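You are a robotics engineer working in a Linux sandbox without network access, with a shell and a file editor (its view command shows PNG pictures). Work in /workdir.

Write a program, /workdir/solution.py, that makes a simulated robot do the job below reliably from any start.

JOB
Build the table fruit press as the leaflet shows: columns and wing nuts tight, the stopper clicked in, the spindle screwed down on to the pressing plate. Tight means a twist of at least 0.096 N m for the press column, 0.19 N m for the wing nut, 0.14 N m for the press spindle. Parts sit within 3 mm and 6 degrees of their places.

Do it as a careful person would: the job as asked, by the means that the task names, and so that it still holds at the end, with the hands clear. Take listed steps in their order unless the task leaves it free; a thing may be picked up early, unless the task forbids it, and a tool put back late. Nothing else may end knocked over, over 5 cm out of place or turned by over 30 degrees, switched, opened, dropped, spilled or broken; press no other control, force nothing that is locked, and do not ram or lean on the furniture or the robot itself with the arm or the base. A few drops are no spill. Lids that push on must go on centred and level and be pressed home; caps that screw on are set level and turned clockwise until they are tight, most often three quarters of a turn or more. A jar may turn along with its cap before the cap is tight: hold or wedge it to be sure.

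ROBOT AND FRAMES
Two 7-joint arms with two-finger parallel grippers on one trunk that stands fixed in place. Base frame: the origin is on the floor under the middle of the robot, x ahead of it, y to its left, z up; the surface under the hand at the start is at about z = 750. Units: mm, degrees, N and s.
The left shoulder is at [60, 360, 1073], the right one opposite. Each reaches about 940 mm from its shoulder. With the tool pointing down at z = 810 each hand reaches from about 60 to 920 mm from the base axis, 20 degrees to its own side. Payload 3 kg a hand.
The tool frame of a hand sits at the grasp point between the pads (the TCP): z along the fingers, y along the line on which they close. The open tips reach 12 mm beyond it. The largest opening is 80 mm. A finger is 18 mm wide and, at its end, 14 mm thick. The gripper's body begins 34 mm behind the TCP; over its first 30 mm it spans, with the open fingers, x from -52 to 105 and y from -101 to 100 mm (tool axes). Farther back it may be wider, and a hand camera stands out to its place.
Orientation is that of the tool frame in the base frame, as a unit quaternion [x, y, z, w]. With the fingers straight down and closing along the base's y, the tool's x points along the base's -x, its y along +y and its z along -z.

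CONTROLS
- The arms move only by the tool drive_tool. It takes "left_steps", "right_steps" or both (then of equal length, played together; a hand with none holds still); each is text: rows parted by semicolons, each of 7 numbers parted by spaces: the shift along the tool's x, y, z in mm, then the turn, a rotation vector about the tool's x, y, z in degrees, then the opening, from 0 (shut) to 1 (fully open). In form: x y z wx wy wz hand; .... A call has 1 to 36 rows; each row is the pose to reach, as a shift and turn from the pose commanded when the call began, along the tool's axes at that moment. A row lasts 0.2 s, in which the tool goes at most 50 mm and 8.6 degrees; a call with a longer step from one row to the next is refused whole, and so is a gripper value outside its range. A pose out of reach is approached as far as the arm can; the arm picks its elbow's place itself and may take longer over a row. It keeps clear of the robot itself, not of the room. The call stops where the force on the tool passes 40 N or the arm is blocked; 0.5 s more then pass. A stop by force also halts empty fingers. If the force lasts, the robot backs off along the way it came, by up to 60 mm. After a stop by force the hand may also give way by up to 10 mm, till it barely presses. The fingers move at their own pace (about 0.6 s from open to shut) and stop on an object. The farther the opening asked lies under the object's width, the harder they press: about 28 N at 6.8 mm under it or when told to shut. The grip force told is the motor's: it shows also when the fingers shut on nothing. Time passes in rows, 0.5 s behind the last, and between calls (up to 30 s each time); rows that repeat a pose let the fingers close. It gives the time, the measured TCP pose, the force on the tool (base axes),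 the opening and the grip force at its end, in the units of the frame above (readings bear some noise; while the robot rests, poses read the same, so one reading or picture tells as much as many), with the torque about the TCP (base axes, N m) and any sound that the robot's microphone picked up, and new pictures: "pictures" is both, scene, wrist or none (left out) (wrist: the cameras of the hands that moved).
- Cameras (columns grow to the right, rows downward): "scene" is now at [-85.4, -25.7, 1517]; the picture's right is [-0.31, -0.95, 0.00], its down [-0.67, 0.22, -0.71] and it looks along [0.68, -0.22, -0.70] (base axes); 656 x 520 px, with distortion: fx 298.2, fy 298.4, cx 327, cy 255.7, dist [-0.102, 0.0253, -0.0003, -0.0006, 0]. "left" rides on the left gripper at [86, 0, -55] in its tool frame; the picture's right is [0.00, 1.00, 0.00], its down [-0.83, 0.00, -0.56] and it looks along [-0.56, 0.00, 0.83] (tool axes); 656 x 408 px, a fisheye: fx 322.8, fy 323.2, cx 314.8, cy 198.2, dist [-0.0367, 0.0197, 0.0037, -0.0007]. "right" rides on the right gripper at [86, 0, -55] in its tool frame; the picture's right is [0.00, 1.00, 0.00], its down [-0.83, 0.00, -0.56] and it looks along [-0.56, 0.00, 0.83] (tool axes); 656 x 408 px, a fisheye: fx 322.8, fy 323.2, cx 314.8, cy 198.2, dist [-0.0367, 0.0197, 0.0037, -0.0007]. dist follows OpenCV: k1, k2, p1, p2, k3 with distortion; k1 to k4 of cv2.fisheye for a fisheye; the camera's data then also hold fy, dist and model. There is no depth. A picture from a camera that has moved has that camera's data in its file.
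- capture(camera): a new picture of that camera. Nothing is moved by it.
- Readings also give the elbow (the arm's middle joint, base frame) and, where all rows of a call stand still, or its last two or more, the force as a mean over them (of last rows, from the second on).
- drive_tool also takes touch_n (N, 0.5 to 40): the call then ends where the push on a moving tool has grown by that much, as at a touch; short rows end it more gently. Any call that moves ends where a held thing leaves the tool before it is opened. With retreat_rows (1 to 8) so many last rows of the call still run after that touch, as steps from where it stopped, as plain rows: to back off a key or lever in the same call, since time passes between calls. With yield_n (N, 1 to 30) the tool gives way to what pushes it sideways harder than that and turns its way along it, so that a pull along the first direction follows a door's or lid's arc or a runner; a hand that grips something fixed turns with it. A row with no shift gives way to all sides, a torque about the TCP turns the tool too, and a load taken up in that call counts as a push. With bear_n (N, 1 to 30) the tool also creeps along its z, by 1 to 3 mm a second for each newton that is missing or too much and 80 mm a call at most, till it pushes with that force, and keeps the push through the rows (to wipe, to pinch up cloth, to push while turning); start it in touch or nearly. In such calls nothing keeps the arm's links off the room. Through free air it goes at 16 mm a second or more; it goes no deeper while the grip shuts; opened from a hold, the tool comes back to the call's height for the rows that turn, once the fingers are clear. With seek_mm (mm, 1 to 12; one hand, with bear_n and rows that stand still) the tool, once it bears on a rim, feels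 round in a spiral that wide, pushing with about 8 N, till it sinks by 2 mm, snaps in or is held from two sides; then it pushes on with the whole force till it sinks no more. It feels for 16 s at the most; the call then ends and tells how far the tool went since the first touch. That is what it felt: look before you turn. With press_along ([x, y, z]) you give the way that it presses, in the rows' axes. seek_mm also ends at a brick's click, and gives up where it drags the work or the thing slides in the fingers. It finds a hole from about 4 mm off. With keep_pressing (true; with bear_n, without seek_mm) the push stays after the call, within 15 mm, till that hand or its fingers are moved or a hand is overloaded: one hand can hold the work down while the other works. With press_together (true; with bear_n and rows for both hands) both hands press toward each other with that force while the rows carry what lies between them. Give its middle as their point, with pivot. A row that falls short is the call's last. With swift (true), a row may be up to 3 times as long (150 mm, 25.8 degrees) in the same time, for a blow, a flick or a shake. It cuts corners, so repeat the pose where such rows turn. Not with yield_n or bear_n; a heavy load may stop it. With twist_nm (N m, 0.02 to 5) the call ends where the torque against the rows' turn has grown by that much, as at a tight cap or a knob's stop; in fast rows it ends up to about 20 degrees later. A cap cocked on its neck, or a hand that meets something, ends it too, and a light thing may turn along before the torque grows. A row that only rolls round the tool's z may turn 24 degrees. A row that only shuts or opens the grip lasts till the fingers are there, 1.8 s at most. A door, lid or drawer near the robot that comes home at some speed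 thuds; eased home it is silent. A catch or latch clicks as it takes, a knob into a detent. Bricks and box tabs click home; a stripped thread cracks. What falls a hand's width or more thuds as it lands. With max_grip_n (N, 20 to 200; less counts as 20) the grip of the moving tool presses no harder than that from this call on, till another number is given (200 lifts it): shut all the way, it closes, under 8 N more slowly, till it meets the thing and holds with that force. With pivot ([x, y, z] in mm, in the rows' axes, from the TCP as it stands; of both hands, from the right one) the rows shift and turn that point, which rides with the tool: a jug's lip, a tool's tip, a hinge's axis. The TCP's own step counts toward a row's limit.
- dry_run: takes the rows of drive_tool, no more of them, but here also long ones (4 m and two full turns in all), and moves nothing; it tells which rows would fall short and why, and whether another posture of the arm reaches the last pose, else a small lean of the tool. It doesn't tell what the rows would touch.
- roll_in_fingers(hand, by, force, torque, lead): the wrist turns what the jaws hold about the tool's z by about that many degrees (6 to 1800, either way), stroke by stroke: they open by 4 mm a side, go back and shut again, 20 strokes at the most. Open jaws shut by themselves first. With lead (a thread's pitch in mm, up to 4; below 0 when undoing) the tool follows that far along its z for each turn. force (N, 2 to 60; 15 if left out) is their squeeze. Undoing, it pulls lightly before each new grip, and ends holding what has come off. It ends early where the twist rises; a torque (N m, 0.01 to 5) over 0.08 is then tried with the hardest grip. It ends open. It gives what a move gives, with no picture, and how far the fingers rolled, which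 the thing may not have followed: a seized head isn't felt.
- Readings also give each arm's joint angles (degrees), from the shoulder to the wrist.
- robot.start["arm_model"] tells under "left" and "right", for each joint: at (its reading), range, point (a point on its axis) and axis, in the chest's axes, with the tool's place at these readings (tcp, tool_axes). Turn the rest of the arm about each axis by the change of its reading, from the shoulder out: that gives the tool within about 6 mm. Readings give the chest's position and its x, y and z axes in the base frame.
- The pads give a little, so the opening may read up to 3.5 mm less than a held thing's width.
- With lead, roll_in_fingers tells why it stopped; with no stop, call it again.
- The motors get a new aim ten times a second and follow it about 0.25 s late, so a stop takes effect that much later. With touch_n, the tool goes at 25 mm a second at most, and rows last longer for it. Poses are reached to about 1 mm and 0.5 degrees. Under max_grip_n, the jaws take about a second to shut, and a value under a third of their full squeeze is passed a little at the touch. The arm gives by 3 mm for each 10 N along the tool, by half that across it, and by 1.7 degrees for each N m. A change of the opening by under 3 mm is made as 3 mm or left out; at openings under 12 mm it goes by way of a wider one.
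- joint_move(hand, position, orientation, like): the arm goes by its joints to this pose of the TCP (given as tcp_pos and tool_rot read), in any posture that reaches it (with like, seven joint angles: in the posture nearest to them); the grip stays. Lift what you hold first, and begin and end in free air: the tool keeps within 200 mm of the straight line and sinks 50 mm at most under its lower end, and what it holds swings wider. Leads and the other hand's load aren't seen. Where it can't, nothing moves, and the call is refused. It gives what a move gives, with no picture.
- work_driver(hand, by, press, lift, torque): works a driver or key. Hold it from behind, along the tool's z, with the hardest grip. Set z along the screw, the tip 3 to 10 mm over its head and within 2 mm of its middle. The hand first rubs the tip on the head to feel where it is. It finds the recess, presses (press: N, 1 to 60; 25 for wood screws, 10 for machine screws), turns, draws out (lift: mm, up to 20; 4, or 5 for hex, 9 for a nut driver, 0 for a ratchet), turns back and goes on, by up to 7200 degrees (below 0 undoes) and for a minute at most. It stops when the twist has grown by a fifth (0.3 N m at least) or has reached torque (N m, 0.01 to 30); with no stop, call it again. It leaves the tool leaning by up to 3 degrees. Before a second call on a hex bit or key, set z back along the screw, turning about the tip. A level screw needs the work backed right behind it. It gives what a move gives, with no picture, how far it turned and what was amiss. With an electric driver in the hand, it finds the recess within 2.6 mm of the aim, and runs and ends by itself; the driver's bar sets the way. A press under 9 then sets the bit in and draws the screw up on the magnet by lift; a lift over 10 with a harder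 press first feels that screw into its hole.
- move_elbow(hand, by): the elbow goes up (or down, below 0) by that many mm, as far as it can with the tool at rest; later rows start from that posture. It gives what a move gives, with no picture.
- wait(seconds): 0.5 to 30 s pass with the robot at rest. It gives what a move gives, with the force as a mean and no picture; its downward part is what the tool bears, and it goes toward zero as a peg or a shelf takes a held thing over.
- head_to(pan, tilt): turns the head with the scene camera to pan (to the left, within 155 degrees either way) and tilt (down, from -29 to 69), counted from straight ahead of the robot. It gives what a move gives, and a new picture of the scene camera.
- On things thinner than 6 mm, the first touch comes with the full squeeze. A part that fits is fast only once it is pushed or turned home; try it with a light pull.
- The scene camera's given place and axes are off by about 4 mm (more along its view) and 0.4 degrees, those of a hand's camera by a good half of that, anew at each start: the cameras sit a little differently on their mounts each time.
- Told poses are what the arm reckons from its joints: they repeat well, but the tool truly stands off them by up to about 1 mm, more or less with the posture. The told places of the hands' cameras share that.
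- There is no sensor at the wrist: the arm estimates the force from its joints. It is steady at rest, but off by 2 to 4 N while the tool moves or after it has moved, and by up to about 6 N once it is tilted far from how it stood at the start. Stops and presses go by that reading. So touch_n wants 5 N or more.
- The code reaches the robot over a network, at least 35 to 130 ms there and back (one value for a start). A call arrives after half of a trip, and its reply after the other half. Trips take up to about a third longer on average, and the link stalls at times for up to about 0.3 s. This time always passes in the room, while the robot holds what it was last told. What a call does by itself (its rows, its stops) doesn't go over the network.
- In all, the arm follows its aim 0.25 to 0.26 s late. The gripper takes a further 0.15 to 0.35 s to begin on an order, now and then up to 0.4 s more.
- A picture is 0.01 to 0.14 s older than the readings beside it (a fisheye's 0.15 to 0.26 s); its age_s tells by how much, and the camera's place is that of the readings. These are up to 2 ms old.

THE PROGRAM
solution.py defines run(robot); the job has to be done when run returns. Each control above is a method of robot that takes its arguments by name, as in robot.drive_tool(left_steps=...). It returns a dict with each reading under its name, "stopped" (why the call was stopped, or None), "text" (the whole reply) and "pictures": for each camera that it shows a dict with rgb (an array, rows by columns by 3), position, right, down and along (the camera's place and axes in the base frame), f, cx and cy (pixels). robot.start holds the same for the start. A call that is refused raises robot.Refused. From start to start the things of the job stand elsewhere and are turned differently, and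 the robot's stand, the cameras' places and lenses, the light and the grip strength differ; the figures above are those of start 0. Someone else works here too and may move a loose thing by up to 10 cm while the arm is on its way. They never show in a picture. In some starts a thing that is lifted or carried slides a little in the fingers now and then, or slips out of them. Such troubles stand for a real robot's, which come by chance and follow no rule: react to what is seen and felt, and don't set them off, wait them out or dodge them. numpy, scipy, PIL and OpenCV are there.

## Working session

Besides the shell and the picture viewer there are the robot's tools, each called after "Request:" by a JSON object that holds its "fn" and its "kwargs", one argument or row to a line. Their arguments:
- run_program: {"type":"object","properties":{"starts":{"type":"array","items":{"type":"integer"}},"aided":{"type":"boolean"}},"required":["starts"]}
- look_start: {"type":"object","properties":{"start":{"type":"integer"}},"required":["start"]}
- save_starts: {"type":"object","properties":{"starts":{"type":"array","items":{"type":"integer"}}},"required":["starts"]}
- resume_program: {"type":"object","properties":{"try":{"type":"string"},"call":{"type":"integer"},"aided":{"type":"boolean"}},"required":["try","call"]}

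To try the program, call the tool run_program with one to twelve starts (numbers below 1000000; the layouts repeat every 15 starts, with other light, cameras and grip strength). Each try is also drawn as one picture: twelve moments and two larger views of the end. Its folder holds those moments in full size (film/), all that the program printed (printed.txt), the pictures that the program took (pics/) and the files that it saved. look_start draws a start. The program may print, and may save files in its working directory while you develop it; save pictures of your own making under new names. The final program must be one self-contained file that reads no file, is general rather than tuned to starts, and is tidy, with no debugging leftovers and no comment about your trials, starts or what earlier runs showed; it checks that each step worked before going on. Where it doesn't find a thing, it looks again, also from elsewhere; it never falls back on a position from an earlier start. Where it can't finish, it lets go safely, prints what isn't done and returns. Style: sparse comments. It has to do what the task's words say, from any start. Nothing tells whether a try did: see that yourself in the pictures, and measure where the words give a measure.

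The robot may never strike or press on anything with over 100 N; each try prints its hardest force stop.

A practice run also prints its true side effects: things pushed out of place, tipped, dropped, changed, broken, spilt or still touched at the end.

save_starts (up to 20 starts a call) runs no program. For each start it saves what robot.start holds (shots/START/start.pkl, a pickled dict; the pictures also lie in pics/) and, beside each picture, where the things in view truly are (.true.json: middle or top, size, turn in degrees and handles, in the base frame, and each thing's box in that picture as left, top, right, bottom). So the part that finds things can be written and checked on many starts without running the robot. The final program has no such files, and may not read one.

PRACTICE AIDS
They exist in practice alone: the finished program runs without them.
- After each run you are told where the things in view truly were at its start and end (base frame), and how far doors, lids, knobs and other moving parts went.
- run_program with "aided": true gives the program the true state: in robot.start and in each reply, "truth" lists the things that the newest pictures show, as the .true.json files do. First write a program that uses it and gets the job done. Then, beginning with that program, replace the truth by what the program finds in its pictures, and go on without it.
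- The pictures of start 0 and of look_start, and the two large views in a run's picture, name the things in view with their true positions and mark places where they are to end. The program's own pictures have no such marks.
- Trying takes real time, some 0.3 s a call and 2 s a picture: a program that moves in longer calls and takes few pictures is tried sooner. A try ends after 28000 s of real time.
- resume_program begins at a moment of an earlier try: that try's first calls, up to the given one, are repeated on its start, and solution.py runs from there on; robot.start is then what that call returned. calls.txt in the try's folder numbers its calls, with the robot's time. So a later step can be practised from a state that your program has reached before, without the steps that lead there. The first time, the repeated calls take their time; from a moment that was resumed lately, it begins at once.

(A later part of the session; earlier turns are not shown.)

```bash
cd /workdir && sed -n 1,300p src/50_job.py
```

```text
# ---------------------------------------------------------------- the job

SURVEY = {'right': [(170, -20), (130, -190), (130, -360), (20, -470), (-90, -350), (-90, -190), (-130, -20)],
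          'left': [(-50, 280), (-100, 150), (130, 130), (130, 330), (-50, 300)]}
PECKS = [(0, 0), (0, 1.3), (0, -1.3), (1.2, 0), (-1.2, 0), (1.2, 1.5), (-1.2, 1.5), (-1.2, -1.5), (1.2, -1.5),
         (0, 2.8), (0, -2.8)]


class Job:
    def __init__(self, robot):
        self.robot = robot
        self.right, self.left = self.arms = Arm(robot, 'right'), Arm(robot, 'left')
        self.base = self.board = self.leaflet = None
        self.fixed, self.parts = [], []

    def things(self, *but):
        return [thing for thing in self.fixed + self.parts if thing.pose is not None and thing not in but]

    # Moving and looking

    def park(self, arm):
        if norm((arm.pose - arm.home)[:3, 3]) > 30:
            self.go(arm, arm.home, arm.opening)

    def go(self, arm, goal, opening):
        """Goes up, across and down, as high as the things on the way ask for."""
        points = np.r_[tips(max(opening, arm.opening, arm.gap)), BODY][::2]
        if arm.load:
            points = np.r_[points, carry(arm.hold, arm.load.shape.points[::3])]
        pace, relief = (45, 15) if arm.load else (70, 19), Relief(self.things())
        for unwound in (False, True):
            if unwound:
                arm.unwind()
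            up, over = overpass(arm, arm.aim, goal, relief, points)
            if not arm.can_pass([up, over, goal]):
                continue
            rising = arm.steps(arm.aim, [up, up], *pace) if up[2, 3] > arm.aim[2, 3] + 2 else []
            poses = arm.steps(up, [over, over, goal] if over[2, 3] > goal[2, 3] + 2 else [goal], *pace) + [goal] * 2
            if arm.drive(rising + poses, [arm.opening] * len(rising) + [opening] * len(poses), swift=True):
                miss = inverse(arm.aim) @ arm.pose
                arm.aim = arm.aim @ nudge(0.5 * np.r_[miss[:3, 3], rotvec(miss[:3, :3])])
                return
            if arm.stopped:
                break
        arm.shunned.append(goal)
        raise Trouble('the %s arm did not get there' % arm.side)

    def travel(self, arm, goal, opening):
        self.park(self.left if arm is self.right else self.right)
        self.go(arm, goal, opening)

    def look(self, target, count=1, distance=200, arms=None, earlier=()):
        """Views of a point from several sides."""
        views, relief = [], Relief(self.things())
        for _ in range(count):
            choices = [(*viewpoint(arm, target, distance, relief, [*earlier, *views]), arm) for arm in arms or self.arms]
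            cost, pose, arm = min(choices, key=lambda one: one[0] + norm((one[1] - one[2].pose)[:3, 3]) / 300)
            if np.isfinite(cost):
                self.travel(arm, pose, 80)
                views.append(arm.view())
        return views

    def survey(self, arm, earlier=()):
        views = []
        for x, y in SURVEY[arm.side]:
            target = carry(self.board.pose, (x, y, 8))
            near = [view for view in [*earlier, *views] if norm(view.project(target) - view.centre) < 60]
            views += self.look(target, 1, 250, [arm], near)
        return views

    # Finding things

    def lay_out(self, board):
        """Puts down what the kit has at set places on its board."""
        self.board = Thing(BOARD, board)
        self.fixed = [self.base, self.board, self.leaflet, Thing(LABEL, board), Thing(TABLE, board @ frame((-174, 0, -12)))]
        homes = {'column': PINS[:2], 'slat': SLOTS[::-1], 'bar': [RISERS], 'nut': [None] * 2}
        self.parts = [Part(kind, None if home is None else board @ home)
                      for kind in KINDS.values() for home in homes.get(kind.name, [None])]

    def find_bench(self):
        picture = self.robot.start['pictures']['scene']
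        for pan in (-10, -35, 15, None):
            scene = View(picture)
            at, score = red_disc(scene, 795)
            if score > 0.5:
                break
            if pan is None:
                raise Trouble('the base of the press is not in sight')
            for arm in self.arms:
                self.park(arm)
            picture = self.robot.head_to(pan=pan, tilt=45)['pictures']['scene']
        self.base, self.leaflet = Thing(BASE, frame((*at[:2], 762))), Thing(LEAFLET, None)
        self.lay_out(self.base.pose)
        scene.explain(self.things())
        turns = [spun(self.base.pose @ frame((265, 0, -12)), Z, a) for a in range(-24, 25, 3)]
        pose = slide(LEAFLET, turns, grid(np.arange(-70, 71, 10), np.arange(-400, 401, 10)), [scene], 8)
        self.leaflet.pose = fit(LEAFLET, pose, [scene], [], (20, 20, 0.1, 0.1, 0.1, 5), pose, (8, 6, 4, 3))

    def measure_base(self):
        """Finds the base and the mounting error of the right hand's camera together."""
        views = []
        for _ in range(3):
            views += self.look(carry(self.base.pose, 30 * Z), 4, 235, [self.right], views)
            find_fingers(views)
            for view in views:
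                view.explain([])
            turns = [spun(self.base.pose, Z, a) for a in range(-8, 9, 4)]
            pose = slide(BASE, turns, grid(*[np.arange(-40, 41, 4)] * 2), views, 4)
            spread = (10, 10, 8, 0.01, 0.01, 5)
            pose = fit(BASE, pose, views, [], spread, pose, (8, 6, 4), None, 500)
            pose = fit(BASE, pose, views, [], spread, pose, (4, 3, 3, 2, 2), LENS_SPREAD, 500)
            if agreement(BASE, pose, views, []) > 0.2:
                self.base.pose, self.right.lens = pose, inverse(views[0].told) @ views[0].pose
                self.lay_out(pose)
                return views
        raise Trouble('the base of the press is not clear to see')

    def take_stock(self):
        self.find_bench()
        views = self.measure_base() + self.survey(self.right)
        board = self.board.pose
        self.lay_out(fit(BOARD, board, views, self.things(self.board), (1.5, 1.5, 0.01, 0.01, 0.01, 1), board, most=800))
        lefts = self.survey(self.left)
        find_fingers(lefts)
        fit(BOARD, self.board.pose, lefts, self.things(self.board), (0.5, 0.5, 0.5, 0.01, 0.01, 0.1), self.board.pose,
            (6, 4, 3, 2, 2), LENS_SPREAD, 800)
        self.left.lens = inverse(lefts[0].told) @ lefts[0].pose
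        views += lefts
        self.leaflet.pose = fit(LEAFLET, self.leaflet.pose, views, self.things(self.leaflet), (10, 10, 0.1, 0.1, 0.1, 3),
                                self.leaflet.pose, (10, 8, 6, 4, 3))
        for name in ('hoop', 'plate', 'spindle', 'nut', 'stopper'):
            for part in self.of_kind(name):
                score, pose = locate(part.kind, views, self.things())
                part.pose = pose if score > 0.6 * part.kind.least else None
                if score < part.kind.least + 0.03:
                    self.attempt(self.find, part)

    def of_kind(self, name):
        return [part for part in self.parts if part.kind.name == name]

    def find(self, part):
        """Looks closely at a part where it is thought to be, and else searches the table for it."""
        kind, earlier = part.kind, []
        near = part.last_seen if part.pose is None else part.middle
        part.in_stand = False
        for search in range(3):
            if search or near is None:
                earlier += self.survey(self.right, earlier) + self.survey(self.left, earlier)
                pose = locate(kind, earlier[-12:], self.things(part))[1]
                near = None if pose is None else carry(pose, kind.shape.middle)
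            for count in (2, 3) * (near is not None):
                part.views = self.look(near, count)
                hints = part.hints + [part.pose] * (part.pose is not None)
                score, pose = locate(kind, part.views, self.things(part), near, 160, hints)
                if score > 0.6 * kind.least:
                    way, near = norm(carry(pose, kind.shape.middle) - near), carry(pose, kind.shape.middle)
                    part.pose, part.last_seen = pose, near
                    if score > kind.least * (1 - 0.15 * search) and way < 30:
                        part.hints, part.seat = [], self.seat_under(part)
                        return
            part.pose = None
        raise Trouble('it is not to be found')

    def seat_under(self, part):
        """The free seat in which a part stands, if any."""
        goals = places(part.kind, self.base, part.kind.seats, self.things(part))
        return next((goal for goal in goals if norm((self.base.pose @ goal.local - part.pose)[:2, 3]) < 3
                     and abs(rotvec((inverse(self.base.pose @ goal.local) @ part.pose)[:3, :3])[2]) < 9
                     and self.sits(part, goal, False)), None)

    def sits(self, part, goal, home):
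        """Whether a part's pose is that of its seat: right home, or else on the way there."""
        seat, kind = self.base.pose @ goal.local, part.kind
        travel = kind.thread.travel if kind.thread else 0
        height, lean = (part.pose - seat)[2, 3] + travel, norm(between(part.pose[:3, 2], seat[:3, 2]))
        turned = 0 if kind.rounded or kind.thread else wrap(bearing(part.pose[:3, 0]) - bearing(seat[:3, 0]), 180)
        slack = 0 if home else travel + 1 + 3 * (kind.shape is STOPPER)
        return (-3.5 < height < 2.2 + slack and lean < (4.5 if home or not slack > 1 else 12) and abs(turned) < 5
                and norm((part.pose - seat)[:2, 3]) < (2.5 if home else 4))

    def inspect(self, part, views):
        """Sets the pose of a part that was put in its seat to what the views show; tells whether they show it."""
        seat, kind = self.base.pose @ part.seat.local, part.kind
        pose = frame((*seat[:2, 3], part.pose[2, 3]), turn(Z, bearing(part.pose[:3, 0])))
        rivals = [pose] + [spun(pose, heading(a), lean) for lean in (5, 10, 18) for a in range(0, 360, 45)]
        if not kind.rounded:
            rivals += [spun(pose, Z, a) for a in (range(-90, 90, 5) if kind.thread else range(-20, 21, 4))]
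        rises = np.outer(np.arange(-6, part.seat.depth + 8, 1.5), Z)
        score, part.pose = refit(part.shape, pose, views, self.things(part), (0.5, 0.5, 2, 1.5, 1.5, 3),
                                 frame(pose[:3, 3]), rivals, rises, 0.06)
        if score < 0.5 * kind.least:
            part.pose = pose
        return score >= 0.5 * kind.least

    # Carrying parts

    def plan(self, part, later=None, **options):
        """The next leg for a part, one that the arm is known to get through."""
        for _ in range(5):
            now = self.things(part)
            leg = route(self.arms, part, self.base, self.board, now, later or now, **options)
            if not leg:
                return None
            self.park(self.left if leg.arm is self.right else self.right)
            ends = [leg.source @ leg.grasp.pose, leg.goal.host.pose @ leg.goal.local @ leg.grasp.pose]
            ways = [[leg.arm.in_reach(at_height(end, 980)), end] for end in ends]
            if leg.arm.can_pass(ways[0] + ways[0][:1] + ways[1]):
                return leg
            leg.arm.shunned.append(ends[leg.arm.can_pass(ways[0])])
        return None

    def pick(self, part, leg):
        arm, grasp = leg.arm, leg.grasp
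        taking = inverse(part.pose) @ leg.source @ grasp.pose
        self.travel(arm, part.pose @ taking @ BACK, grasp.opening)
        view, others = arm.view(), self.things(part)
        spread = (1.5, 1.5, 0.01, 1.5, 1.5, 2) if part.in_stand else (2, 2, 0.01, 0.01, 0.01, 4)
        pose = fit(part.shape, part.pose, [view] + part.views, others, spread, frame(part.pose[:3, 3]), (6, 4, 3, 2))
        view.explain(others)
        if agreement(part.shape, pose, [view], others) < 0.5 * part.kind.least and norm(part.middle - part.doubted) > 4:
            part.doubted = part.middle
            raise Trouble('it is no longer where it was')
        part.pose, tool = pose, pose @ taking
        self.lower_round(arm, tool, grasp)
        arm.fingers(0)
        if not -4 < arm.gap - grasp.width < 2.5:
            arm.shunned.append(tool)
            arm.fingers(grasp.opening)
            raise Trouble('the fingers did not shut on it')
        slip = inverse(arm.pose) @ tool
        arm.hold = nudge(np.r_[slip[:3, 3] * [1, 0, 1], rotvec(slip[:3, :3]) * Y]) @ inverse(grasp.pose)
        arm.imprint = imprint(part.shape, arm.pose @ arm.hold, arm.view())
        arm.load, arm.grasp = part, grasp
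        part.pose, part.hints, part.views, part.in_stand, part.fast = None, [pose], [], False, False
        arm.shift(24 * Z, step=12)

    def lower_round(self, arm, tool, grasp):
        """Brings the open fingers to a pose; for a low grip, down to just over the ground."""
        arm.move(tool @ frame(-24 * Z))
        if arm.feel((tool - arm.pose)[:3, 3], 7):
            if norm((tool - arm.pose)[:3, 3]) > 2.5:
                arm.shunned.append(tool)
                raise Trouble('the fingers met something')
            arm.shift(0.7 * Z)
        elif grasp.short and Relief(self.fixed).rise(carry(tool, tips(grasp.opening))) > -3.5:
            arm.shift((0.7 if arm.feel(-7 * Z, step=2.5) else 7) * Z)

    def see_load(self, arm, goal):
        """Looks whether the part has slid in the fingers, and where its goal is; tells how much that changed."""
        view, host = arm.view(), goal.host
        pads, pose = arm.pose @ frame(3 * Z), arm.pose @ arm.hold
        before = (host.pose @ goal.local - pose)[:3, 3]
        if goal.depth:
            host.pose = fit(host.shape, host.pose, [view], self.things(host) + [Thing(arm.load.shape, pose)],
                            (1.5, 1.5, 0.01, 0.01, 0.01, 0.7), host.pose, (6, 4, 3, 2), most=600)
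        rivals = [spun(pads, Y, a) @ inverse(pads) @ pose for a in (0, -3, 3, -6, 6, -10, 10, -14, 14, -19, 19, -25, 25)]
        slides = grid(np.arange(-3, 3.1, 1.5), np.arange(-1, 12, 1)) @ np.array([unit(np.cross(pads[:3, 1], Z)), -Z, Z])
        score, found = refit(arm.imprint, pose, [view], self.things(), (0.5, 0.01, 0.5, 0.01, 1, 0.01), pads,
                             rivals, slides, 0.15)
        if score > 0.3 and norm((found - pose)[:3, 3]) > 1.5:
            arm.hold = inverse(arm.pose) @ found
        return norm((host.pose @ goal.local - arm.pose @ arm.hold)[:3, 3] - before)

    @staticmethod
    def above(arm, goal, height, aside=(0, 0)):
        """The tool pose that holds the part this high over its goal."""
        return moved(goal.host.pose @ goal.local @ frame((*aside, 0)), height * Z) @ inverse(arm.hold)

    @staticmethod
    def left_to_go(arm, goal):
        return (arm.pose @ arm.hold - goal.host.pose @ goal.local)[2, 3]

    def enter(self, arm, goal):
        """Lowers the part into its goal, feeling for the way in; tells whether it went in."""
        kind = arm.load.kind
        if not goal.depth:
            arm.move(self.above(arm, goal, 6))
            return arm.feel(-22 * Z)
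        force = 22 if kind.shape is STOPPER and goal.host is self.base else 6
        pecking, height = kind.shape in (STOPPER, SLAT), goal.depth + 3
        for aside in PECKS if pecking else PECKS[:1] * 2:
            arm.align(self.above(arm, goal, height, aside), arm.hold[:3, 3])
            touched = arm.feel(-(height + 6) * Z, force)
            if touched and not pecking and 0.6 * goal.depth < self.left_to_go(arm, goal) < goal.depth + 6:
                arm.bear(8, seek_mm=3)
            left = self.left_to_go(arm, goal)
            if left < -3 or left > goal.depth + 10:
                break
            if touched and left < 0.6 * goal.depth:
                if left > 1.5:
                    arm.feel(-(left + 4) * Z, max(force, 10))
                return True
            height = left + 2.5
        return False

    def put(self, arm, goal):
        cloud = carry(goal.host.pose @ goal.local, arm.load.shape.points)
```

```bash
cd /workdir && sed -n 301,600p src/50_job.py
```

```text
        low = goal.depth + 10
        high = max(low, Relief(self.things()).rise(cloud, 9) + 10)
        self.travel(arm, self.above(arm, goal, high), 0)
        for _ in range(3):
            for _ in range(3):
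                change = self.see_load(arm, goal)
                if change < 2.5 and self.left_to_go(arm, goal) < low + 15:
                    break
                if change > 2.5:
                    arm.move(self.above(arm, goal, max(low, self.left_to_go(arm, goal))), rest=2)
                else:
                    arm.move(self.above(arm, goal, self.left_to_go(arm, goal)))
                    if not arm.move(self.above(arm, goal, low), rest=2):
                        raise Trouble('it caught on the way down')
            if self.enter(arm, goal):
                return
            arm.shift(max(4, low - self.left_to_go(arm, goal)) * Z, rest=2)
        raise Trouble('it does not go in')

    def let_go(self, arm, goal=None):
        part = arm.load
        part.pose = goal.host.pose @ goal.local if goal and goal.depth else arm.pose @ arm.hold
        part.in_stand = bool(goal and goal.depth and goal.host is self.board)
        arm.load = None
        arm.fingers(arm.grasp.opening)
        self.back_off(arm)

    @staticmethod
    def back_off(arm):
        arm.move(arm.in_reach(arm.aim @ BACK), rest=2)
        arm.raise_elbow()

    def transfer(self, part, leg):
        arm, goal = leg.arm, leg.goal
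        self.pick(part, leg)
        part.hints.append(goal.host.pose @ goal.local)
        self.put(arm, goal)
        part.hints = []
        if goal.host is self.base:
            part.seat = goal
            if part.kind.thread:
                return self.screw(arm, part)
        self.let_go(arm, goal)

    # Fastening

    def screw(self, arm, part, turned=0):
        """Turns a part that sits on its thread, stroke by stroke, till it bears the twist that makes it tight."""
        thread, seat = part.kind.thread, self.base.pose @ part.seat.local
        grip = seat[:3, 3] + (part.kind.grips[0].point[2] + 3.3) * Z
        arm.load, part.pose, free = None, arm.pose @ arm.hold, True
        if tilt(arm.aim @ frame(rot=DOWN)) > 1.5 or norm((arm.pose[:3, 3] - grip)[:2]) > 1.5:
            arm.fingers(thread.opening)
            arm.move(upright(grip - thread.sunk(turned) * Z, arm.split(arm.aim)[6]))
        for _ in range(30):
            angle = arm.posture(arm.aim)[2] + thread.stroke / 2
            if angle > 20:
                before, late = arm.posture(arm.pose)[2], turned + angle > thread.degrees - 400
                free = self.stroke(arm, angle, thread.sunk(turned + angle) - thread.sunk(turned),
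                                   8 if not free else 15 if late else 23.5)
                turned += before - arm.posture(arm.pose)[2]
                held, missed = arm.twist, arm.gap < part.kind.grips[0].width - 3
                arm.fingers(thread.opening)
                part.pose = frame(seat[:3, 3] - thread.sunk(turned) * Z, turn(Z, bearing((arm.pose @ arm.hold)[:3, 0])))
                part.fast = (late or not free) and held - arm.twist > thread.twist
                if part.fast or missed or turned > thread.degrees + 900:
                    break
            else:
                arm.fingers(thread.opening)
                self.wind_back(arm, part, grip - thread.sunk(turned) * Z)
        self.back_off(arm)
        if not part.fast:
            raise Trouble('it does not get tight')

    @staticmethod
    def stroke(arm, angle, sink, rate):
        """Grips and turns, the last bit slowly so that the twist stays on; tells whether it turned freely."""
        poses = [arm.aim] * (3 if arm.opening else 0) + arm.rolled(arm.aim, angle - 7, sink, rate)
        poses += arm.rolled(poses[-1], 7, 0, 3.5)
        free = arm.drive(poses, [0] * len(poses), swift=True, twist_nm=0.45)
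        if not free:
            if not any(word in arm.stopped for word in ('torque', 'twist')):
                raise Trouble('the hand was stopped while it turned')
            arm.drive(arm.rolled(arm.aim, 7, 0, 2.5), [0] * 3, twist_nm=0.8)
        return free

    @staticmethod
    def wind_back(arm, part, grip):
        thread = part.kind.thread
        back = thread.stroke / 2 - arm.posture(arm.aim)[2] if part.kind.rounded else thread.stroke
        poses = arm.rolled(arm.aim, -back, 0, 23.5)
        end = upright(arm.aim[:3, 3] + (grip - arm.pose[:3, 3]) * [0.5, 0.5, 0.8], arm.split(poses[-1])[6])
        poses = [moved(pose, thread.lift * Z) for pose in [arm.aim] * 2 + poses] if thread.lift else poses[:-1]
        if not arm.drive(poses + [end], [thread.opening] * (len(poses) + 1), swift=True):
            raise Trouble('the hand was stopped while it went back')

    def reach_for(self, part, at, yaws, opening):
        """Brings the best placed hand down to a point on a part that is in its seat."""
        relief = Relief(self.things(part))
        tools = np.array([upright(at, yaw) for yaw in yaws])
        checks = [(tips(opening), 2, 1, np.inf), (BODY, 9, 5, np.inf)]
        costs = np.array([charge(strain(arm, tools, relief, 35), tools, relief, checks)
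                          + abs(arm.posture(tools)[2] - arm.posture(arm.aim)[2]) / 400
                          + norm(arm.pose[:3, 3] - at) / 300 for arm in self.arms])
        if not np.isfinite(costs.min()):
            raise Trouble('no hand gets at it')
        side, yaw = np.unravel_index(costs.argmin(), costs.shape)
        arm, tool = self.arms[side], tools[yaw]
        self.travel(arm, tool @ frame(-22 * Z), opening)
        return arm, tool

    def screw_on(self, part):
        """Takes up a part again that is on its thread but not yet tight."""
        seat = self.base.pose @ part.seat.local
        at = np.r_[seat[:2, 3], part.pose[2, 3] + part.kind.grips[0].point[2] + 3.3]
        yaws = bearing(part.pose[:3, 0]) + np.arange(0, 360, 15 if part.kind.rounded else 180)
        arm, tool = self.reach_for(part, at, yaws, part.kind.thread.opening)
        if arm.feel((tool - arm.pose)[:3, 3], 7):
            raise Trouble('the fingers met something')
        arm.hold = inverse(arm.pose) @ part.pose
        self.screw(arm, part, part.kind.thread.degrees * np.clip((seat - part.pose)[2, 3] / part.kind.thread.travel, 0, 1))

    def click_in(self, part):
        """Presses on the stopper with the shut fingers, harder and harder, till it clicks."""
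        top = carry(self.base.pose @ part.seat.local, 38.4 * Z)
        arm, tool = self.reach_for(part, top + 12 * Z, range(0, 360, 15), 0)
        arm.feel((tool - arm.pose)[:3, 3] - 6 * Z, 7)
        for newtons in (14, 22, 30):
            if not arm.clicked:
                arm.bear(newtons)
        if not arm.clicked:
            arm.shift(-6 * Z, step=1)
        part.fast, arm.aim = True, arm.pose
        self.back_off(arm)
        arm.fingers(60)
        if not arm.clicked:
            print('The stopper was pressed as hard as the arm can, but no click was heard.')

    # Seeing it through

    def advance(self, part):
        """Does the next thing that a part needs."""
        if not part.seat and not part.in_stand:
            self.find(part)
        if not part.seat:
            for arm in self.arms:
                arm.clicked = False
            leg = self.plan(part)
            self.transfer(part, leg) if leg else self.clear_round(part)
        while part.seat and not part.done:
            part.fast |= part.shape is STOPPER and any(arm.clicked for arm in self.arms)
            ready = part.fast or not (part.kind.thread or part.shape is STOPPER)
            if self.confirm(part, ready):
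                part.done = ready
                if not ready:
                    self.screw_on(part) if part.kind.thread else self.click_in(part)
                continue
            part.fast = False
            if not self.sits(part, part.seat, False) or not part.kind.thread:
                part.seat = None
            raise Trouble('it does not sit right')

    def confirm(self, part, home):
        """Whether a part sits in its seat, as seen from where the hand is or, in doubt, from two more sides."""
        arm = min(self.arms, key=lambda one: norm(one.pose[:3, 3] - part.middle))
        views, pose = [arm.view()], part.pose
        if self.inspect(part, views) and self.sits(part, part.seat, home):
            return True
        part.pose = pose
        views += self.look(part.middle, 2, 170, earlier=views)
        return self.inspect(part, views) and self.sits(part, part.seat, home)

    def clear_round(self, part):
        """Moves away a loose part that keeps the hands from this one."""
        loose = [other for other in self.parts if other is not part and other.pose is not None and not other.seat]
        for other in sorted(loose, key=lambda one: norm(one.middle - part.middle) - one.shape.radius)[:4]:
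            rest = self.things(part, other)
            if route(self.arms, part, self.base, self.board, rest, rest):
                return self.set_aside(other, avoid=[(part.middle, 115)])
        raise Trouble('no hand gets at it')

    def set_aside(self, part, **options):
        if not part.in_stand:
            self.find(part)
        leg = self.plan(part, direct=False, **options)
        if not leg:
            raise Trouble('the %s can not be moved' % part.kind.name)
        self.transfer(part, leg)

    def make_room(self):
        """Lays parts down elsewhere that no hand would get at once the press has grown."""
        built = []
        for part in self.parts:
            if part.pose is not None and part.shape not in (COLUMN, SLAT):
                later = self.fixed + built + [one for one in self.parts[len(built) + 1:] if one.pose is not None]
                for _ in range(3):
                    leg = route(self.arms, part, self.base, self.board, later, later)
                    if not built or leg and leg.cost < 25:
                        break
                    self.attempt(self.set_aside, part, later=later)
                    if part.pose is None:
                        break
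            seats = places(part.kind, self.base, part.kind.seats, built)
            built.append(Thing(part.shape, self.base.pose @ seats[0].local))

    def attempt(self, step, part, **options):
        """Tries a step; after trouble the hands are left empty and clear."""
        try:
            step(part, **options)
        except (Trouble, self.robot.Refused) as trouble:
            print('%s: %s' % (part.kind.name, trouble))
            part.in_stand = False
            for arm in self.arms:
                self.free_hand(arm)

    def free_hand(self, arm):
        part = arm.load
        try:
            if part:
                arm.check_load()
                self.lay_down(arm)
        except Dropped:
            part.last_seen, arm.load = carry(arm.pose @ arm.hold, part.shape.middle), None
            part.last_seen[2] = min(part.last_seen[2], Relief(self.things()).height(part.last_seen, 5) + 15)
        except (Trouble, self.robot.Refused):
            arm.feel(-max(1, -Relief(self.fixed).rise(carry(arm.pose @ arm.hold, part.shape.points)) + 3) * Z)
            self.let_go(arm)
        if arm.pose[2, 3] < 1050:
            arm.aim = arm.pose
            arm.fingers(min(80, arm.gap + 14) if arm.opening == 0 else arm.opening)
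            self.back_off(arm)

    def lay_down(self, arm):
        """Puts what a hand holds where it can be taken up again."""
        kind, things = arm.load.kind, self.things()
        relief, down = Relief(things), downward(arm.load.hints[0])
        goals = stands(kind, self.board, things)
        for rest, _ in kind.rests:
            rest = nearest_rest(kind, rest, down)
            goals += [goal._replace(cost=goal.cost + 3) for goal in spots(kind, rest, self.board, relief, arm.pose[:3, 3])]
        poses = np.array([goal.host.pose @ goal.local for goal in goals])
        costs = prices(arm, [arm.grasp], poses, True, relief, 30)[0] + [goal.cost for goal in goals]
        if not np.isfinite(costs.min()):
            raise Trouble('there is no room for it')
        goal = goals[costs.argmin()]
        self.put(arm, goal)
        self.let_go(arm, goal)

    def mount(self, part):
        for _ in range(12):
            self.attempt(self.advance, part)
            if part.done:
                return
        raise Trouble('the %s could not be mounted' % part.kind.name)

    def review(self):
        """A last look at the whole press."""
        views = self.look(carry(self.base.pose, 110 * Z), 4, 230)
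        for part in self.parts:
            seen = self.inspect(part, views)
            part.done = not seen or self.sits(part, part.seat, False)


def run(robot):
    job = Job(robot)
    try:
        job.take_stock()
        job.make_room()
        for part in job.parts:
            job.mount(part)
        job.review()
    except (Trouble, robot.Refused) as trouble:
        print('Stopped:', trouble)
    for arm in job.arms:
        try:
            job.park(arm)
        except (Trouble, robot.Refused) as trouble:
            print('Not parked:', trouble)
    undone = [part.kind.name for part in job.parts if not part.done] if job.parts else list(KINDS)
    print('Not done: ' + ', '.join(undone) if undone else 'The press is built.')
```

```bash
cd /workdir && ls; ls dev; cat dev/wrap.py; cat dev/ev.py; cat dev/lg.sh; cat dev/scrA.py; cat dev/ed.py
```

```text
build.sh
dev
m_left.png
m_right.png
m_scene.png
mk.sh
pics
runs
shots
solution.py
src
src_ctx6
src_ctx7a
start0
v.png
v2.png
v3.png
cal.pkl
calib_try.py
camlib.py
dimfit.py
dl.py
ed.py
ev.py
expB.py
expC_body.py
expD_body.py
lay.py
lg.sh
lib0.py
mock.py
scrA.py
sol.py
src_ctx4
surv.py
t1.py
t10.py
t11.py
t12.py
t13.py
t14.py
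t15.py
t16.py
t17.py
t18.py
t19.py
t2.py
t20.py
t21.py
t22.py
t23.py
t3.py
t4.py
t5.py
t6.py
t7.py
t8.py
t9.py
tw.py
verb.py
world1.pkl
world11.pkl
world12.pkl
world13.pkl
world2.pkl
world3.pkl
world5.pkl
world6.pkl
world7.pkl
world9.pkl
wrap.py


# ======================= development wrapper (not part of the final program)
import resource as _rs, pickle as _pk, time as _tm, traceback as _tb
np.set_printoptions(suppress=True, precision=1, linewidth=200)
_LOG = open('log.txt', 'w', buffering=1); _EV = []; _S = dict(n=0, t=0, t0=_tm.time(), truth=None)
_NAMES = {id(v): k for k, v in list(globals().items()) if isinstance(v, Shape)}
def log(*a): _LOG.write('%4d %6.1f ' % (_S['n'], _S['t']) + ' '.join(str(x) for x in a) + '\n')
_print = print
def print(*a): log('PRINT', *a); _print(int(_S['t']), *a)
class _Cap(BaseException): pass
class _Proxy:
    def __init__(s, r): s.r, s.start, s.Refused = r, r.start, r.Refused
    def __getattr__(s, name):
        def call(**kw):
            if _S['t'] > CAP: raise _Cap()
            who = [f.name for f in _tb.extract_stack()[:-1] if f.name not in ('drive', 'move', 'shift', 'w', '<module>')][-2:]
            try: r = getattr(s.r, name)(**kw)
            except s.Refused as e: _S['n'] += 1; log('  REFUSED', name, who, e, str(kw)[:600]); raise
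            _S['n'] += 1; _S['t'] = r.get('time', _S['t'])
            side = 'left' if 'left_steps' in kw or 'left' in (kw.get('hand'), kw.get('camera')) else 'right'
            if name == 'capture': _S['truth'] = r.get('truth'); log('  .capture', side)
            elif name == 'dry_run': log('  .dry', side, r['text'][:230])
            else:
                q = frame(r[side + '_tcp_pos'], Rotation.from_quat(r[side + '_tool_rot']).as_matrix()); a = _S['job'].arms[side == 'left']
                sp = a.split(q); rows = kw.get(side + '_steps', '').count(';') + 1
                log('  .%s %s/%s n%d' % (side[0], *who, rows), sp[:3], 'L%.0f Y%.0f' % (norm(sp[3:6]), sp[6]), 'g%.1f' % r[side + '_finger_gap'], 'F', np.array(r[side + '_ft_force']).round(), 'T%.2f' % r[side + '_ft_torque'][2],
                    'q', [int(x) for x in r[side + '_joint angles'][2::2]], (r['stopped'] or '')[:110], r.get('heard') or '', r.get('fingers rolled') or '')
            return r
        return call
def _pp(p): return 'None' if p is None else '%s t%.1f y%.0f' % (p[:3, 3], tilt(p), bearing(p[:3, 0]))
def _true(shape, pose):
    nm = _NAMES[id(shape)].lower(); c = carry(pose, shape.middle)
    ts = [t for t in _S['truth'] or [] if nm in t['name'] and norm(t['centre'] - c) < 150]
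    if not ts: return ''
    t = min(ts, key=lambda t: norm(t['centre'] - c)); return '| est-true %s tilt %s' % (c - t['centre'], t['tilt'])
def _ev(tag, shape, views, things, p0, p1, score):
    _EV.append(dict(tag=tag, n=_S['n'], shape=_NAMES[id(shape)], views=[(getattr(v, 'n', 0), getattr(v, 'side', 'scene'), v.pose, v.gap) for v in views],
                    things=[(_NAMES[id(t.shape)], t.pose) for t in things], p0=p0, p1=p1, score=score))
    log('EV%d' % (len(_EV) - 1), tag, _NAMES[id(shape)], '%.2f' % score, _pp(p1), '' if p0 is None or p1 is None else 'd%s r%s' % ((p1 - p0)[:3, 3], rotvec(p1[:3, :3] @ p0[:3, :3].T)), '' if p1 is None else _true(shape, p1))
def _caller(): return [f.name for f in _tb.extract_stack() if f.name != 'w'][-2]
_view, _refit, _locate, _fit, _agree = Arm.view, refit, locate, fit, agreement
def w(s): v = _view(s); v.n, v.side = _S['n'], s.side; return v
Arm.view = w
def w(shape, pose, views, things, *a): r = _refit(shape, pose, views, things, *a); _ev(_caller(), shape, views, things, pose, r[1], r[0]); return r
refit = w
_imprint, _KEEP = imprint, []
def w(shape, pose, view):
    r = _imprint(shape, pose, view); _KEEP.append(r); _NAMES[id(r)] = _NAMES[id(shape)]; _ev('imprint', shape, [view], [], pose, pose, len(r.edges)); return r
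imprint = w
def w(kind, views, things, *a): r = _locate(kind, views, things, *a); _ev(_caller(), kind.shape, views, things, None, r[1], r[0]); return r
locate = w
def w(shape, pose, views, things, *a, **k):
    r = _fit(shape, pose, views, things, *a, **k); c = _caller()
    if c not in ('refit', 'polish', '<listcomp>'): _ev('fit:' + c, shape, views, things, pose, r, 0)
    return r
fit = w
def w(*a):
    r = _agree(*a); c = _caller()
    if c in ('pick', 'measure_base'): log('agreement %.2f' % r)
    return r
agreement = w
def _trace(name):
    f = getattr(Job, name)
    def w(s, *a, **k):
        log('>', name, *[x.kind.name for x in a if isinstance(x, Part)]); r = f(s, *a, **k)
        if name == 'plan' and r:
            a, b = [r.arm.split(p @ r.grasp.pose) for p in (r.source, r.goal.host.pose @ r.goal.local)]
            log('LEG %s c%.1f %s %s L%.0f Y%.0f -> %s%s L%.0f Y%.0f grip%s w%.1f short%s' % (r.arm.side, r.cost, 'R' if r.grasp.rough else '', a[:3], norm(a[3:6]), a[6], 'seat' if r.goal.host is s.base else 'stand' if r.goal.depth else 'spot', b[:3], norm(b[3:6]), b[6], r.grasp.pose[:3, 3], r.grasp.width, r.grasp.short))
        if name == 'pick':
            x = a[1].arm; x.move(x.aim, rest=1); v = x.view(); _ev('lifted', x.load.shape, [v], s.things(), x.pose @ x.hold, x.pose @ x.hold, 0)
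        if name in ('enter', 'confirm'): log('<', name, r, '' if name != 'enter' else 'left %.1f' % s.left_to_go(*a))
        if name == 'take_stock': log('lens', [(x.lens[:3, 3], rotvec(x.lens[:3, :3])) for x in s.arms])
        if name in ('mount', 'take_stock'): _pk.dump(_EV, open('events.pkl', 'wb')); log('real', int(_tm.time() - _S['t0']), 'cpu', int(_tm.process_time()), 'MB', _rs.getrusage(0).ru_maxrss // 1024)
        return r
    setattr(Job, name, w)
for _n in 'take_stock make_room mount find plan pick put enter confirm screw screw_on click_in clear_round set_aside lay_down review'.split(): _trace(_n)
_init = Job.__init__
def w(s, r): _S['job'] = s; _init(s, r)
Job.__init__ = w
def stage(job, part):
    ready = []
    def step(part):
        if not part.in_stand: job.find(part)
        leg = job.plan(part)
        if not leg or leg.goal.host is job.base: ready.append(1)
        else: job.transfer(part, leg)
    for _ in range(6):
        if not ready: job.attempt(step, part)
_run = run
def run(robot):
    try: (script or _run)(_Proxy(robot))
    except _Cap: print('time cap')
    except Exception: log(_tb.format_exc()); print(_tb.format_exc()[-500:])
    _pk.dump(_EV, open('events.pkl', 'wb'))
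CAP, script = 1400, None
"""python3 dev/ev.py RUN EV[:r] ...  -> /tmp/ev.png ; red = start pose, cyan = result"""
import sys,pickle,re,os
sys.path.insert(0,'/workdir/dev')
from dl import *
def folder(r): return glob.glob('/workdir/runs/%s'%r)[0]
def pics(r):
    d=folder(r); caps=[int(l.split()[0]) for l in open(d+'/log.txt') if ' .capture ' in l or ' head_to' in l]
    fs=sorted(f for f in glob.glob(d+'/pics/*.png') if not os.path.basename(f).startswith('000_'))
    fs.sort(key=lambda f:int(os.path.basename(f).split('_')[0]))
    return dict(zip(caps,fs))
def events(r): return pickle.load(open(folder(r)+'/events.pkl','rb'))
def unpack(r,k):
    e=events(r)[k]; P=pics(r); views=[]
    for n,side,pose,gap in e['views']:
        if side=='scene': continue
        v=View(camlib.load(P[n]),np.eye(4),gap); v.pose=pose; v.n=n; views.append(v)
    return e,getattr(sol,e['shape']),views,[Thing(getattr(sol,s),p) for s,p in e['things']]
def tile(v,shape,poses,things,at,r,size=330):
    rp=r*323/norm(at-v.eye); s=size/2/rp; o=v.project(np.array(at,float))-rp
    im=cv2.warpAffine(np.float32(v.rgb),np.float32([[s,0,-o[0]*s],[0,s,-o[1]*s]]),(size,size),flags=cv2.INTER_CUBIC)
    im=np.ascontiguousarray((255*np.clip(im/255,0,1)**.8).astype(np.uint8))
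    for pose,col in poses:
        if pose is None: continue
        b=v.blockers(things,carry(pose,shape.middle),shape.radius)
        Pp,T,L=v.outline(shape,pose,b)
        for p,q in zip(v.project(Pp-T*.4),v.project(Pp+T*.4)):
            cv2.line(im,tuple(((p-o)*s*16).astype(int)),tuple(((q-o)*s*16).astype(int)),col,1,cv2.LINE_AA,4)
    return im
def save(ims,cols=4,f='/tmp/ev.png'):
    h=max(i.shape[0] for i in ims); w=max(i.shape[1] for i in ims); rows=-(-len(ims)//cols); out=np.zeros((rows*h,min(cols,len(ims))*w,3),np.uint8)
    for k,i in enumerate(ims): out[k//cols*h:k//cols*h+i.shape[0],k%cols*w:k%cols*w+i.shape[1]]=i
    cv2.imwrite(f,out[...,::-1])
if __name__=='__main__':
    ims=[]; run=None
    for a in sys.argv[1:]:
        if '_' in a: run=a; continue
        k,*r=a.split(':'); e,shape,views,things=unpack(run,int(k)); p=e['p1'] if e['p1'] is not None else e['p0']
        at=carry(p,shape.middle)
        for v in sorted([v for v in views if v.inside(v.project(at))],key=lambda v:norm(v.eye-at))[:int(r[1]) if len(r)>1 else 3]:
            im=tile(v,shape,[(e['p0'],(255,0,0)),(e['p1'],(0,255,255))],things,at,float(r[0]) if r and r[0] else shape.radius*1.3+14)
            cv2.putText(im,'%s EV%s n%d %.2f'%(run[-7:],k,v.n,e['score']),(3,14),0,.45,(0,255,0),1); ims.append(im)
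    save(ims)
#!/bin/sh
# lg.sh RUN from to  (call numbers)
awk -v a=${2:-0} -v b=${3:-99999} '$1>=a && $1<=b' runs/$1/log.txt | grep -v "\.capture\|every row is in reach" | sed 's/stopped in row \([0-9]*\) ([a-z]* hand): the /STOP\1 /; s/force on the tool changed by as much as was asked.*/touch/; s/torque grew by the amount asked.*/twist/; s/  */ /g; s/\[ /[/g; s/\. / /g; s/\.\]/]/g; s/-0 /0 /g' | cut -c1-${W:-170}
CAP=520
def script(robot):
    job=Job(robot); job.take_stock(); K=job.of_kind; k=layout(job); log('LAYOUT',k); M=lambda ps:[(Job.mount,p) for p in ps]
    if k in (5,7,11,12,13): todo=M(K('stopper'))+[(stage,p) for p in K('nut') if p.pose is None or tilt(p.pose)>30]+[(stage,K('spindle')[0])]+M(K('slat')+K('hoop')+K('plate'))
    elif k in (1,2,4,14): todo=M(K('stopper')+K('slat')+K('hoop')+K('plate'))+[(stage,K('spindle')[0])]+M(K('column'))
    else: todo=M(K('column')+K('plate')+K('bar')+K('nut')[:1]+K('spindle'))
    for f,p in todo:
        try: f(job,p)
        except Exception:
            log(_tb.format_exc()); print(_tb.format_exc()[-200:])
            for a in job.arms: job.free_hand(a)
import re
def sub(f, old, new, count=1):
    s=open(f).read(); assert s.count(old)>=1, (f, old[:60]); assert count==0 or s.count(old)==count, (f, s.count(old), old[:60])
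    open(f,'w').write(s.replace(old,new))
def between(f, a, b, new):
    s=open(f).read(); i=s.index(a); j=s.index(b,i+1) if b else len(s)
    open(f,'w').write(s[:i]+new+s[j:])
M,S,V,W,P,J=['/workdir/src/%s.py'%n for n in ('10_motion','20_shapes','30_vision','35_world','40_plan','50_job')]
```

```bash
cd /workdir && ls runs | tail -14; grep -n "PRINT" runs/014_start29/log.txt | head -30; grep -n "PRINT" runs/014_start16/log.txt runs/014_start27/log.txt | head -30
```

```text
013_start7
013_start8
014_start15
014_start16
014_start17
014_start19
014_start20
014_start22
014_start23
014_start25
014_start26
014_start27
014_start28
014_start29
170: 114  154.9 PRINT stopper: it is no longer where it was
457: 284  321.9 PRINT slat: it does not sit right
480: 301  336.2 PRINT slat: no hand gets at it
493: 309  345.9 PRINT slat: no hand gets at it
506: 317  356.9 PRINT slat: no hand gets at it
519: 325  368.0 PRINT slat: no hand gets at it
532: 333  379.0 PRINT slat: no hand gets at it
545: 341  390.1 PRINT slat: no hand gets at it
558: 349  400.9 PRINT slat: no hand gets at it
571: 357  411.9 PRINT slat: no hand gets at it
584: 365  422.9 PRINT slat: no hand gets at it
597: 373  434.2 PRINT slat: no hand gets at it
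610: 381  445.3 PRINT slat: no hand gets at it
624: 383  452.2 PRINT                             ~^^^^^^^^^^^^
764: 457  520.8 PRINT time cap
runs/014_start16/log.txt:422: 305  357.3 PRINT slat: it does not sit right
runs/014_start16/log.txt:717: 477  520.3 PRINT time cap
runs/014_start27/log.txt:129:  90  128.0 PRINT stopper: it is no longer where it was
runs/014_start27/log.txt:375: 233  330.4 PRINT slat: it is no longer where it was
runs/014_start27/log.txt:524: 330  425.0 PRINT slat: it is no longer where it was
runs/014_start27/log.txt:624: 411  521.2 PRINT time cap
```

```bash
cd /workdir && W=210 sh dev/lg.sh 014_start29 240 303
```

```text
 240 279.2 .l transfer/put n6 [640 -188.9 892.4] L7 Y-54 g8.4 F [0 -2 0] T-0.03 q [-38, 39, -26] 
 241 279.2 EV62 fit:see_load BASE 0.00 [680.5 -160.1 761.5] t0.0 y0 d[0.1 -0.1 0 ] r[0 0 -0.1] 
 241 279.2 EV63 see_load SLAT 0.28 [640.2 -189.7 811.4] t0.3 y36 d[0.1 -0.1 0 ] r[-0.1 0 0 ] | est-true [0.3 -0.5 -1.3] tilt 1
 241 279.2 > enter
 242 280.2 .l enter/align n1 [639.9 -189.2 885.1] L7 Y-54 g8.4 F [0 -1 -0] T0.01 q [-37, 39, -26] 
 243 282.2 .l enter/feel n6 [640 -188.8 866.3] L7 Y-54 g8.4 F [1 -1 1] T0.09 q [-36, 39, -26] STOP6 touch
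 243 282.2 < enter True left -0.2
 244 283.6 .l let_go/fingers n2 [640 -188.8 866.2] L7 Y-54 g20.1 F [1 -1 0] T0.08 q [-36, 39, -26] 
 245 284.9 .l let_go/back_off n4 [636.8 -185.2 901 ] L7 Y-54 g20.1 F [0 -1 -0] T-0.10 q [-37, 38, -26] 
 245 284.9 > confirm slat
 246 284.9 EV64 inspect SLAT 0.37 [640.3 -189.3 785.7] t0.3 y35 d[0.2 0.2 0.2] r[-0.1 -0.2 -1.2] | est-true [0.1 -0.2 -0.1] tilt 0
 246 284.9 < confirm True 
 246 284.9 real 1156 cpu 73 MB 194
 246 284.9 > mount slat
 246 284.9 > plan slat
 247 284.9 LEG left c0.5 [658.4 121.6 846.5] L7 Y-90 -> seat[695.6 -112.4 866.5] L8 Y-18 grip[0 0.4 81 ] w8.4 short0
 247 284.9 > pick slat
 249 287.6 .l travel/go n9 [658 126.1 880.4] L8 Y-90 g20.1 F [0 -1 -0] T0.03 q [-36, 38, -94] 
 250 287.6 EV65 fit:pick SLAT 0.00 [658.3 120.4 765.5] t1.2 y0 d[-0.1 -0.8 0 ] r[1.2 0.1 -0.1] | est-true [0.3 -0.5 -0.2] tilt 0
 250 287.6 agreement 0.29
 251 288.5 .l pick/lower_round n1 [658.5 122.4 870 ] L6 Y-90 g20.1 F [2 0 1] T0.04 q [-36, 37, -93] 
 252 290.3 .l lower_round/feel n6 [658.5 117.9 846.8] L6 Y-90 g20.1 F [1 -1 -0] T0.09 q [-34, 39, -94] 
 253 291.4 .l pick/fingers n2 [658.5 117.8 846.8] L6 Y-90 g8.4 F [1 -1 -0] T0.09 q [-34, 39, -94] 
 254 291.4 EV66 imprint SLAT 56.00 [658.5 120.4 765.5] t1.2 y0 d[0 0 0] r[0 0 0] | est-true [0.5 -0.5 -1.2] tilt 1
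 255 292.4 .l transfer/pick n2 [658.1 119.1 870.4] L6 Y-90 g8.4 F [1 -1 -0] T-0.05 q [-35, 37, -92] 
 256 293.4 .l advance/transfer n2 [658.2 119 870.5] L6 Y-90 g8.4 F [1 -1 -0] T-0.04 q [-35, 37, -92] 
 257 293.4 EV67 lifted SLAT 0.00 [658 121.6 789.2] t1.2 y0 d[0 0 0] r[0 0 0] | est-true [0.1 -0.3 -0.5] tilt 1
 257 293.4 > put
 259 296.8 .l travel/go n14 [696.7 -112.8 961.3] L8 Y-18 g8.4 F [0 -1 0] T-0.04 q [-45, 38, 4] 
 260 296.8 EV68 fit:see_load BASE 0.00 [680.6 -160.3 761.5] t0.0 y0 d[0.1 -0.2 0 ] r[0 0 0] 
 260 296.8 EV69 see_load SLAT 0.39 [706.3 -116.1 869.8] t10.3 y72 d[10.3 -3.3 -10.2] r[-3.1 -9.6 0 ] | est-true [3.2 -0.7 -11.6] tilt 2
 261 298.4 .l transfer/put n4 [699.9 -113.2 962 ] L1 Y-18 g8.4 F [1 -2 -1] T0.18 q [-40, 38, 12] 
 262 298.4 EV70 fit:see_load BASE 0.00 [680.8 -160.6 761.5] t0.0 y0 d[0.2 -0.3 0 ] r[0 0 0.1] 
 262 298.4 EV71 see_load SLAT 0.42 [695.8 -111.9 869.8] t1.4 y72 d[-0.1 0 -0.2] r[0 0 -0] | est-true [0.9 -0.6 -12 ] tilt 7
 263 299.5 .l transfer/put n1 [700.3 -112.2 961.8] L1 Y-18 g8.4 F [1 -1 -0] T0.18 q [-40, 38, 12] 
 264 301.1 .l transfer/put n5 [701.3 -112.8 903 ] L1 Y-18 g8.4 F [0 -2 1] T0.07 q [-40, 38, 8] 
 265 301.1 EV72 fit:see_load BASE 0.00 [680.7 -160.2 761.5] t0.0 y0 d[0 0.3 0 ] r[0 0 -0.1] 
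 265 301.1 EV73 see_load SLAT 0.31 [697 -111.3 811 ] t1.2 y72 d[0 0 -0.1] r[0 0 -0] | est-true [1.2 -0.1 -11.8] tilt 7
 265 301.1 > enter
 266 302.0 .l enter/align n1 [701.5 -113 896.3] L1 Y-18 g8.4 F [0 -1 0] T0.11 q [-40, 38, 8] 
 267 302.8 .l enter/align n1 [700.4 -113.6 895.8] L1 Y-18 g8.4 F [0 -1 -1] T0.05 q [-40, 38, 8] 
 268 304.5 .l enter/feel n6 [700.5 -113.9 881.1] L1 Y-18 g8.4 F [2 -1 1] T-0.12 q [-39, 38, 8] STOP6 touch
 269 305.8 .l enter/feel n2 [700.6 -114 881 ] L1 Y-18 g8.4 F [1 -1 -0] T0.01 q [-39, 38, 8] STOP2 touch
 269 305.8 < enter True left 3.5
 270 306.9 .l let_go/fingers n2 [700.6 -114 881.1] L1 Y-18 g20.1 F [1 -2 -1] T0.01 q [-39, 37, 8] 
 271 308.3 .l let_go/back_off n4 [693.2 -108.6 915.8] L1 Y-18 g20.1 F [1 -2 -0] T0.03 q [-39, 36, 7] 
 271 308.3 > confirm slat
 272 308.3 EV74 inspect SLAT 0.29 [696.2 -112.7 782.1] t18.4 y71 d[0 0 -3.5] r[5.1 17.7 -1.3] | est-true [-18 6.5 9.2] tilt 90
 274 311.1 .l travel/go n10 [699.7 -101.8 913.4] L1 Y-120 g79.8 F [1 -2 1] T-0.05 q [-27, 24, -92] 
 277 315.2 .l park/go n16 [377.5 540.6 1094.2] L1 Y0 g79.8 F [0 0 -1] T0.07 q [-44, -32, 0] 
 278 315.9 .l go/unwind n1 [377.7 540.5 1094.1] L1 Y0 g79.8 F [0 -1 -1] T0.04 q [-44, -32, 0] 
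 279 317.3 .l go/unwind n1 [379.8 539.6 1100.2] L0 Y0 g79.8 F [1 -2 0] T0.02 q [-27, -17, -13] 
 281 318.5 .l park/go n3 [380.2 540.5 1100.3] L0 Y0 g79.8 F [1 -1 0] T0.08 q [-27, -17, -13] 
 283 321.9 .r travel/go n14 [696.1 -121.1 913.5] L0 Y90 g80.2 F [0 0 -2] T0.03 q [4, -2, -67] 
 284 321.9 EV75 inspect SLAT 0.05 [696.2 -112.6 785.6] t0.7 y69 d[0 0.1 0.1] r[0.6 -0.2 -2.8] | est-true [31 -1.1 -0.1] tilt 0
 284 321.9 < confirm False 
 284 321.9 PRINT slat: it does not sit right
 285 323.1 .r free_hand/fingers n2 [696 -121 913.8] L0 Y90 g80.2 F [0 0 -2] T0.03 q [4, -2, -67] 
 286 324.5 .r free_hand/back_off n4 [695.7 -120.8 948.8] L0 Y90 g80.2 F [1 -1 -1] T-0.22 q [4, -2, -67] 
 286 324.5 > find slat
 288 326.1 .r travel/go n5 [696.5 -138.9 938.2] L0 Y90 g80.2 F [1 0 -0] T-0.07 q [4, -2, -69] 
 291 328.4 .r travel/go n8 [721.2 -105.4 937.9] L0 Y195 g80.2 F [1 0 -1] T-0.06 q [21, -15, -165] 
 292 328.4 EV76 find SLAT 0.46 [689 -108.3 813 ] t90.0 y70 | est-true [1.7 0.4 0 ] tilt 90
 294 331.6 .r travel/go n5 [754.6 -115.9 923.8] L0 Y195 g80.2 F [0 1 -0] T-0.11 q [20, -16, -167] 
 297 333.9 .r travel/go n8 [728.7 -148.8 923.6] L0 Y90 g80.2 F [1 0 -0] T0.03 q [1, -1, -71] 
 300 336.2 .r travel/go n8 [703.3 -115.5 922.7] L0 Y-15 g80.2 F [0 2 -0] T-0.06 q [-14, 10, 29] 
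 301 336.2 EV77 find SLAT 0.43 [688.7 -108.7 813 ] t90.0 y70 | est-true [1.4 0.1 0 ] tilt 90
 301 336.2 > plan slat
 301 336.2 > clear_round slat
 301 336.2 PRINT slat: no hand gets at it
 302 340.6 .r free_hand/fingers n2 [703.3 -115.7 922.7] L0 Y-15 g80.2 F [1 1 -0] T-0.05 q [-14, 10, 29] 
 303 341.9 .r free_hand/back_off n4 [702.7 -115.7 958.3] L0 Y-15 g80.2 F [1 0 -1] T0.04 q [-14, 9, 30] 
 303 341.9 > find slat
```

```bash
cd /workdir && python3 dev/ev.py 014_start29 66:70 67:70 69:70 71:70 73:70 76:70:3
```

```text
(no output)
```

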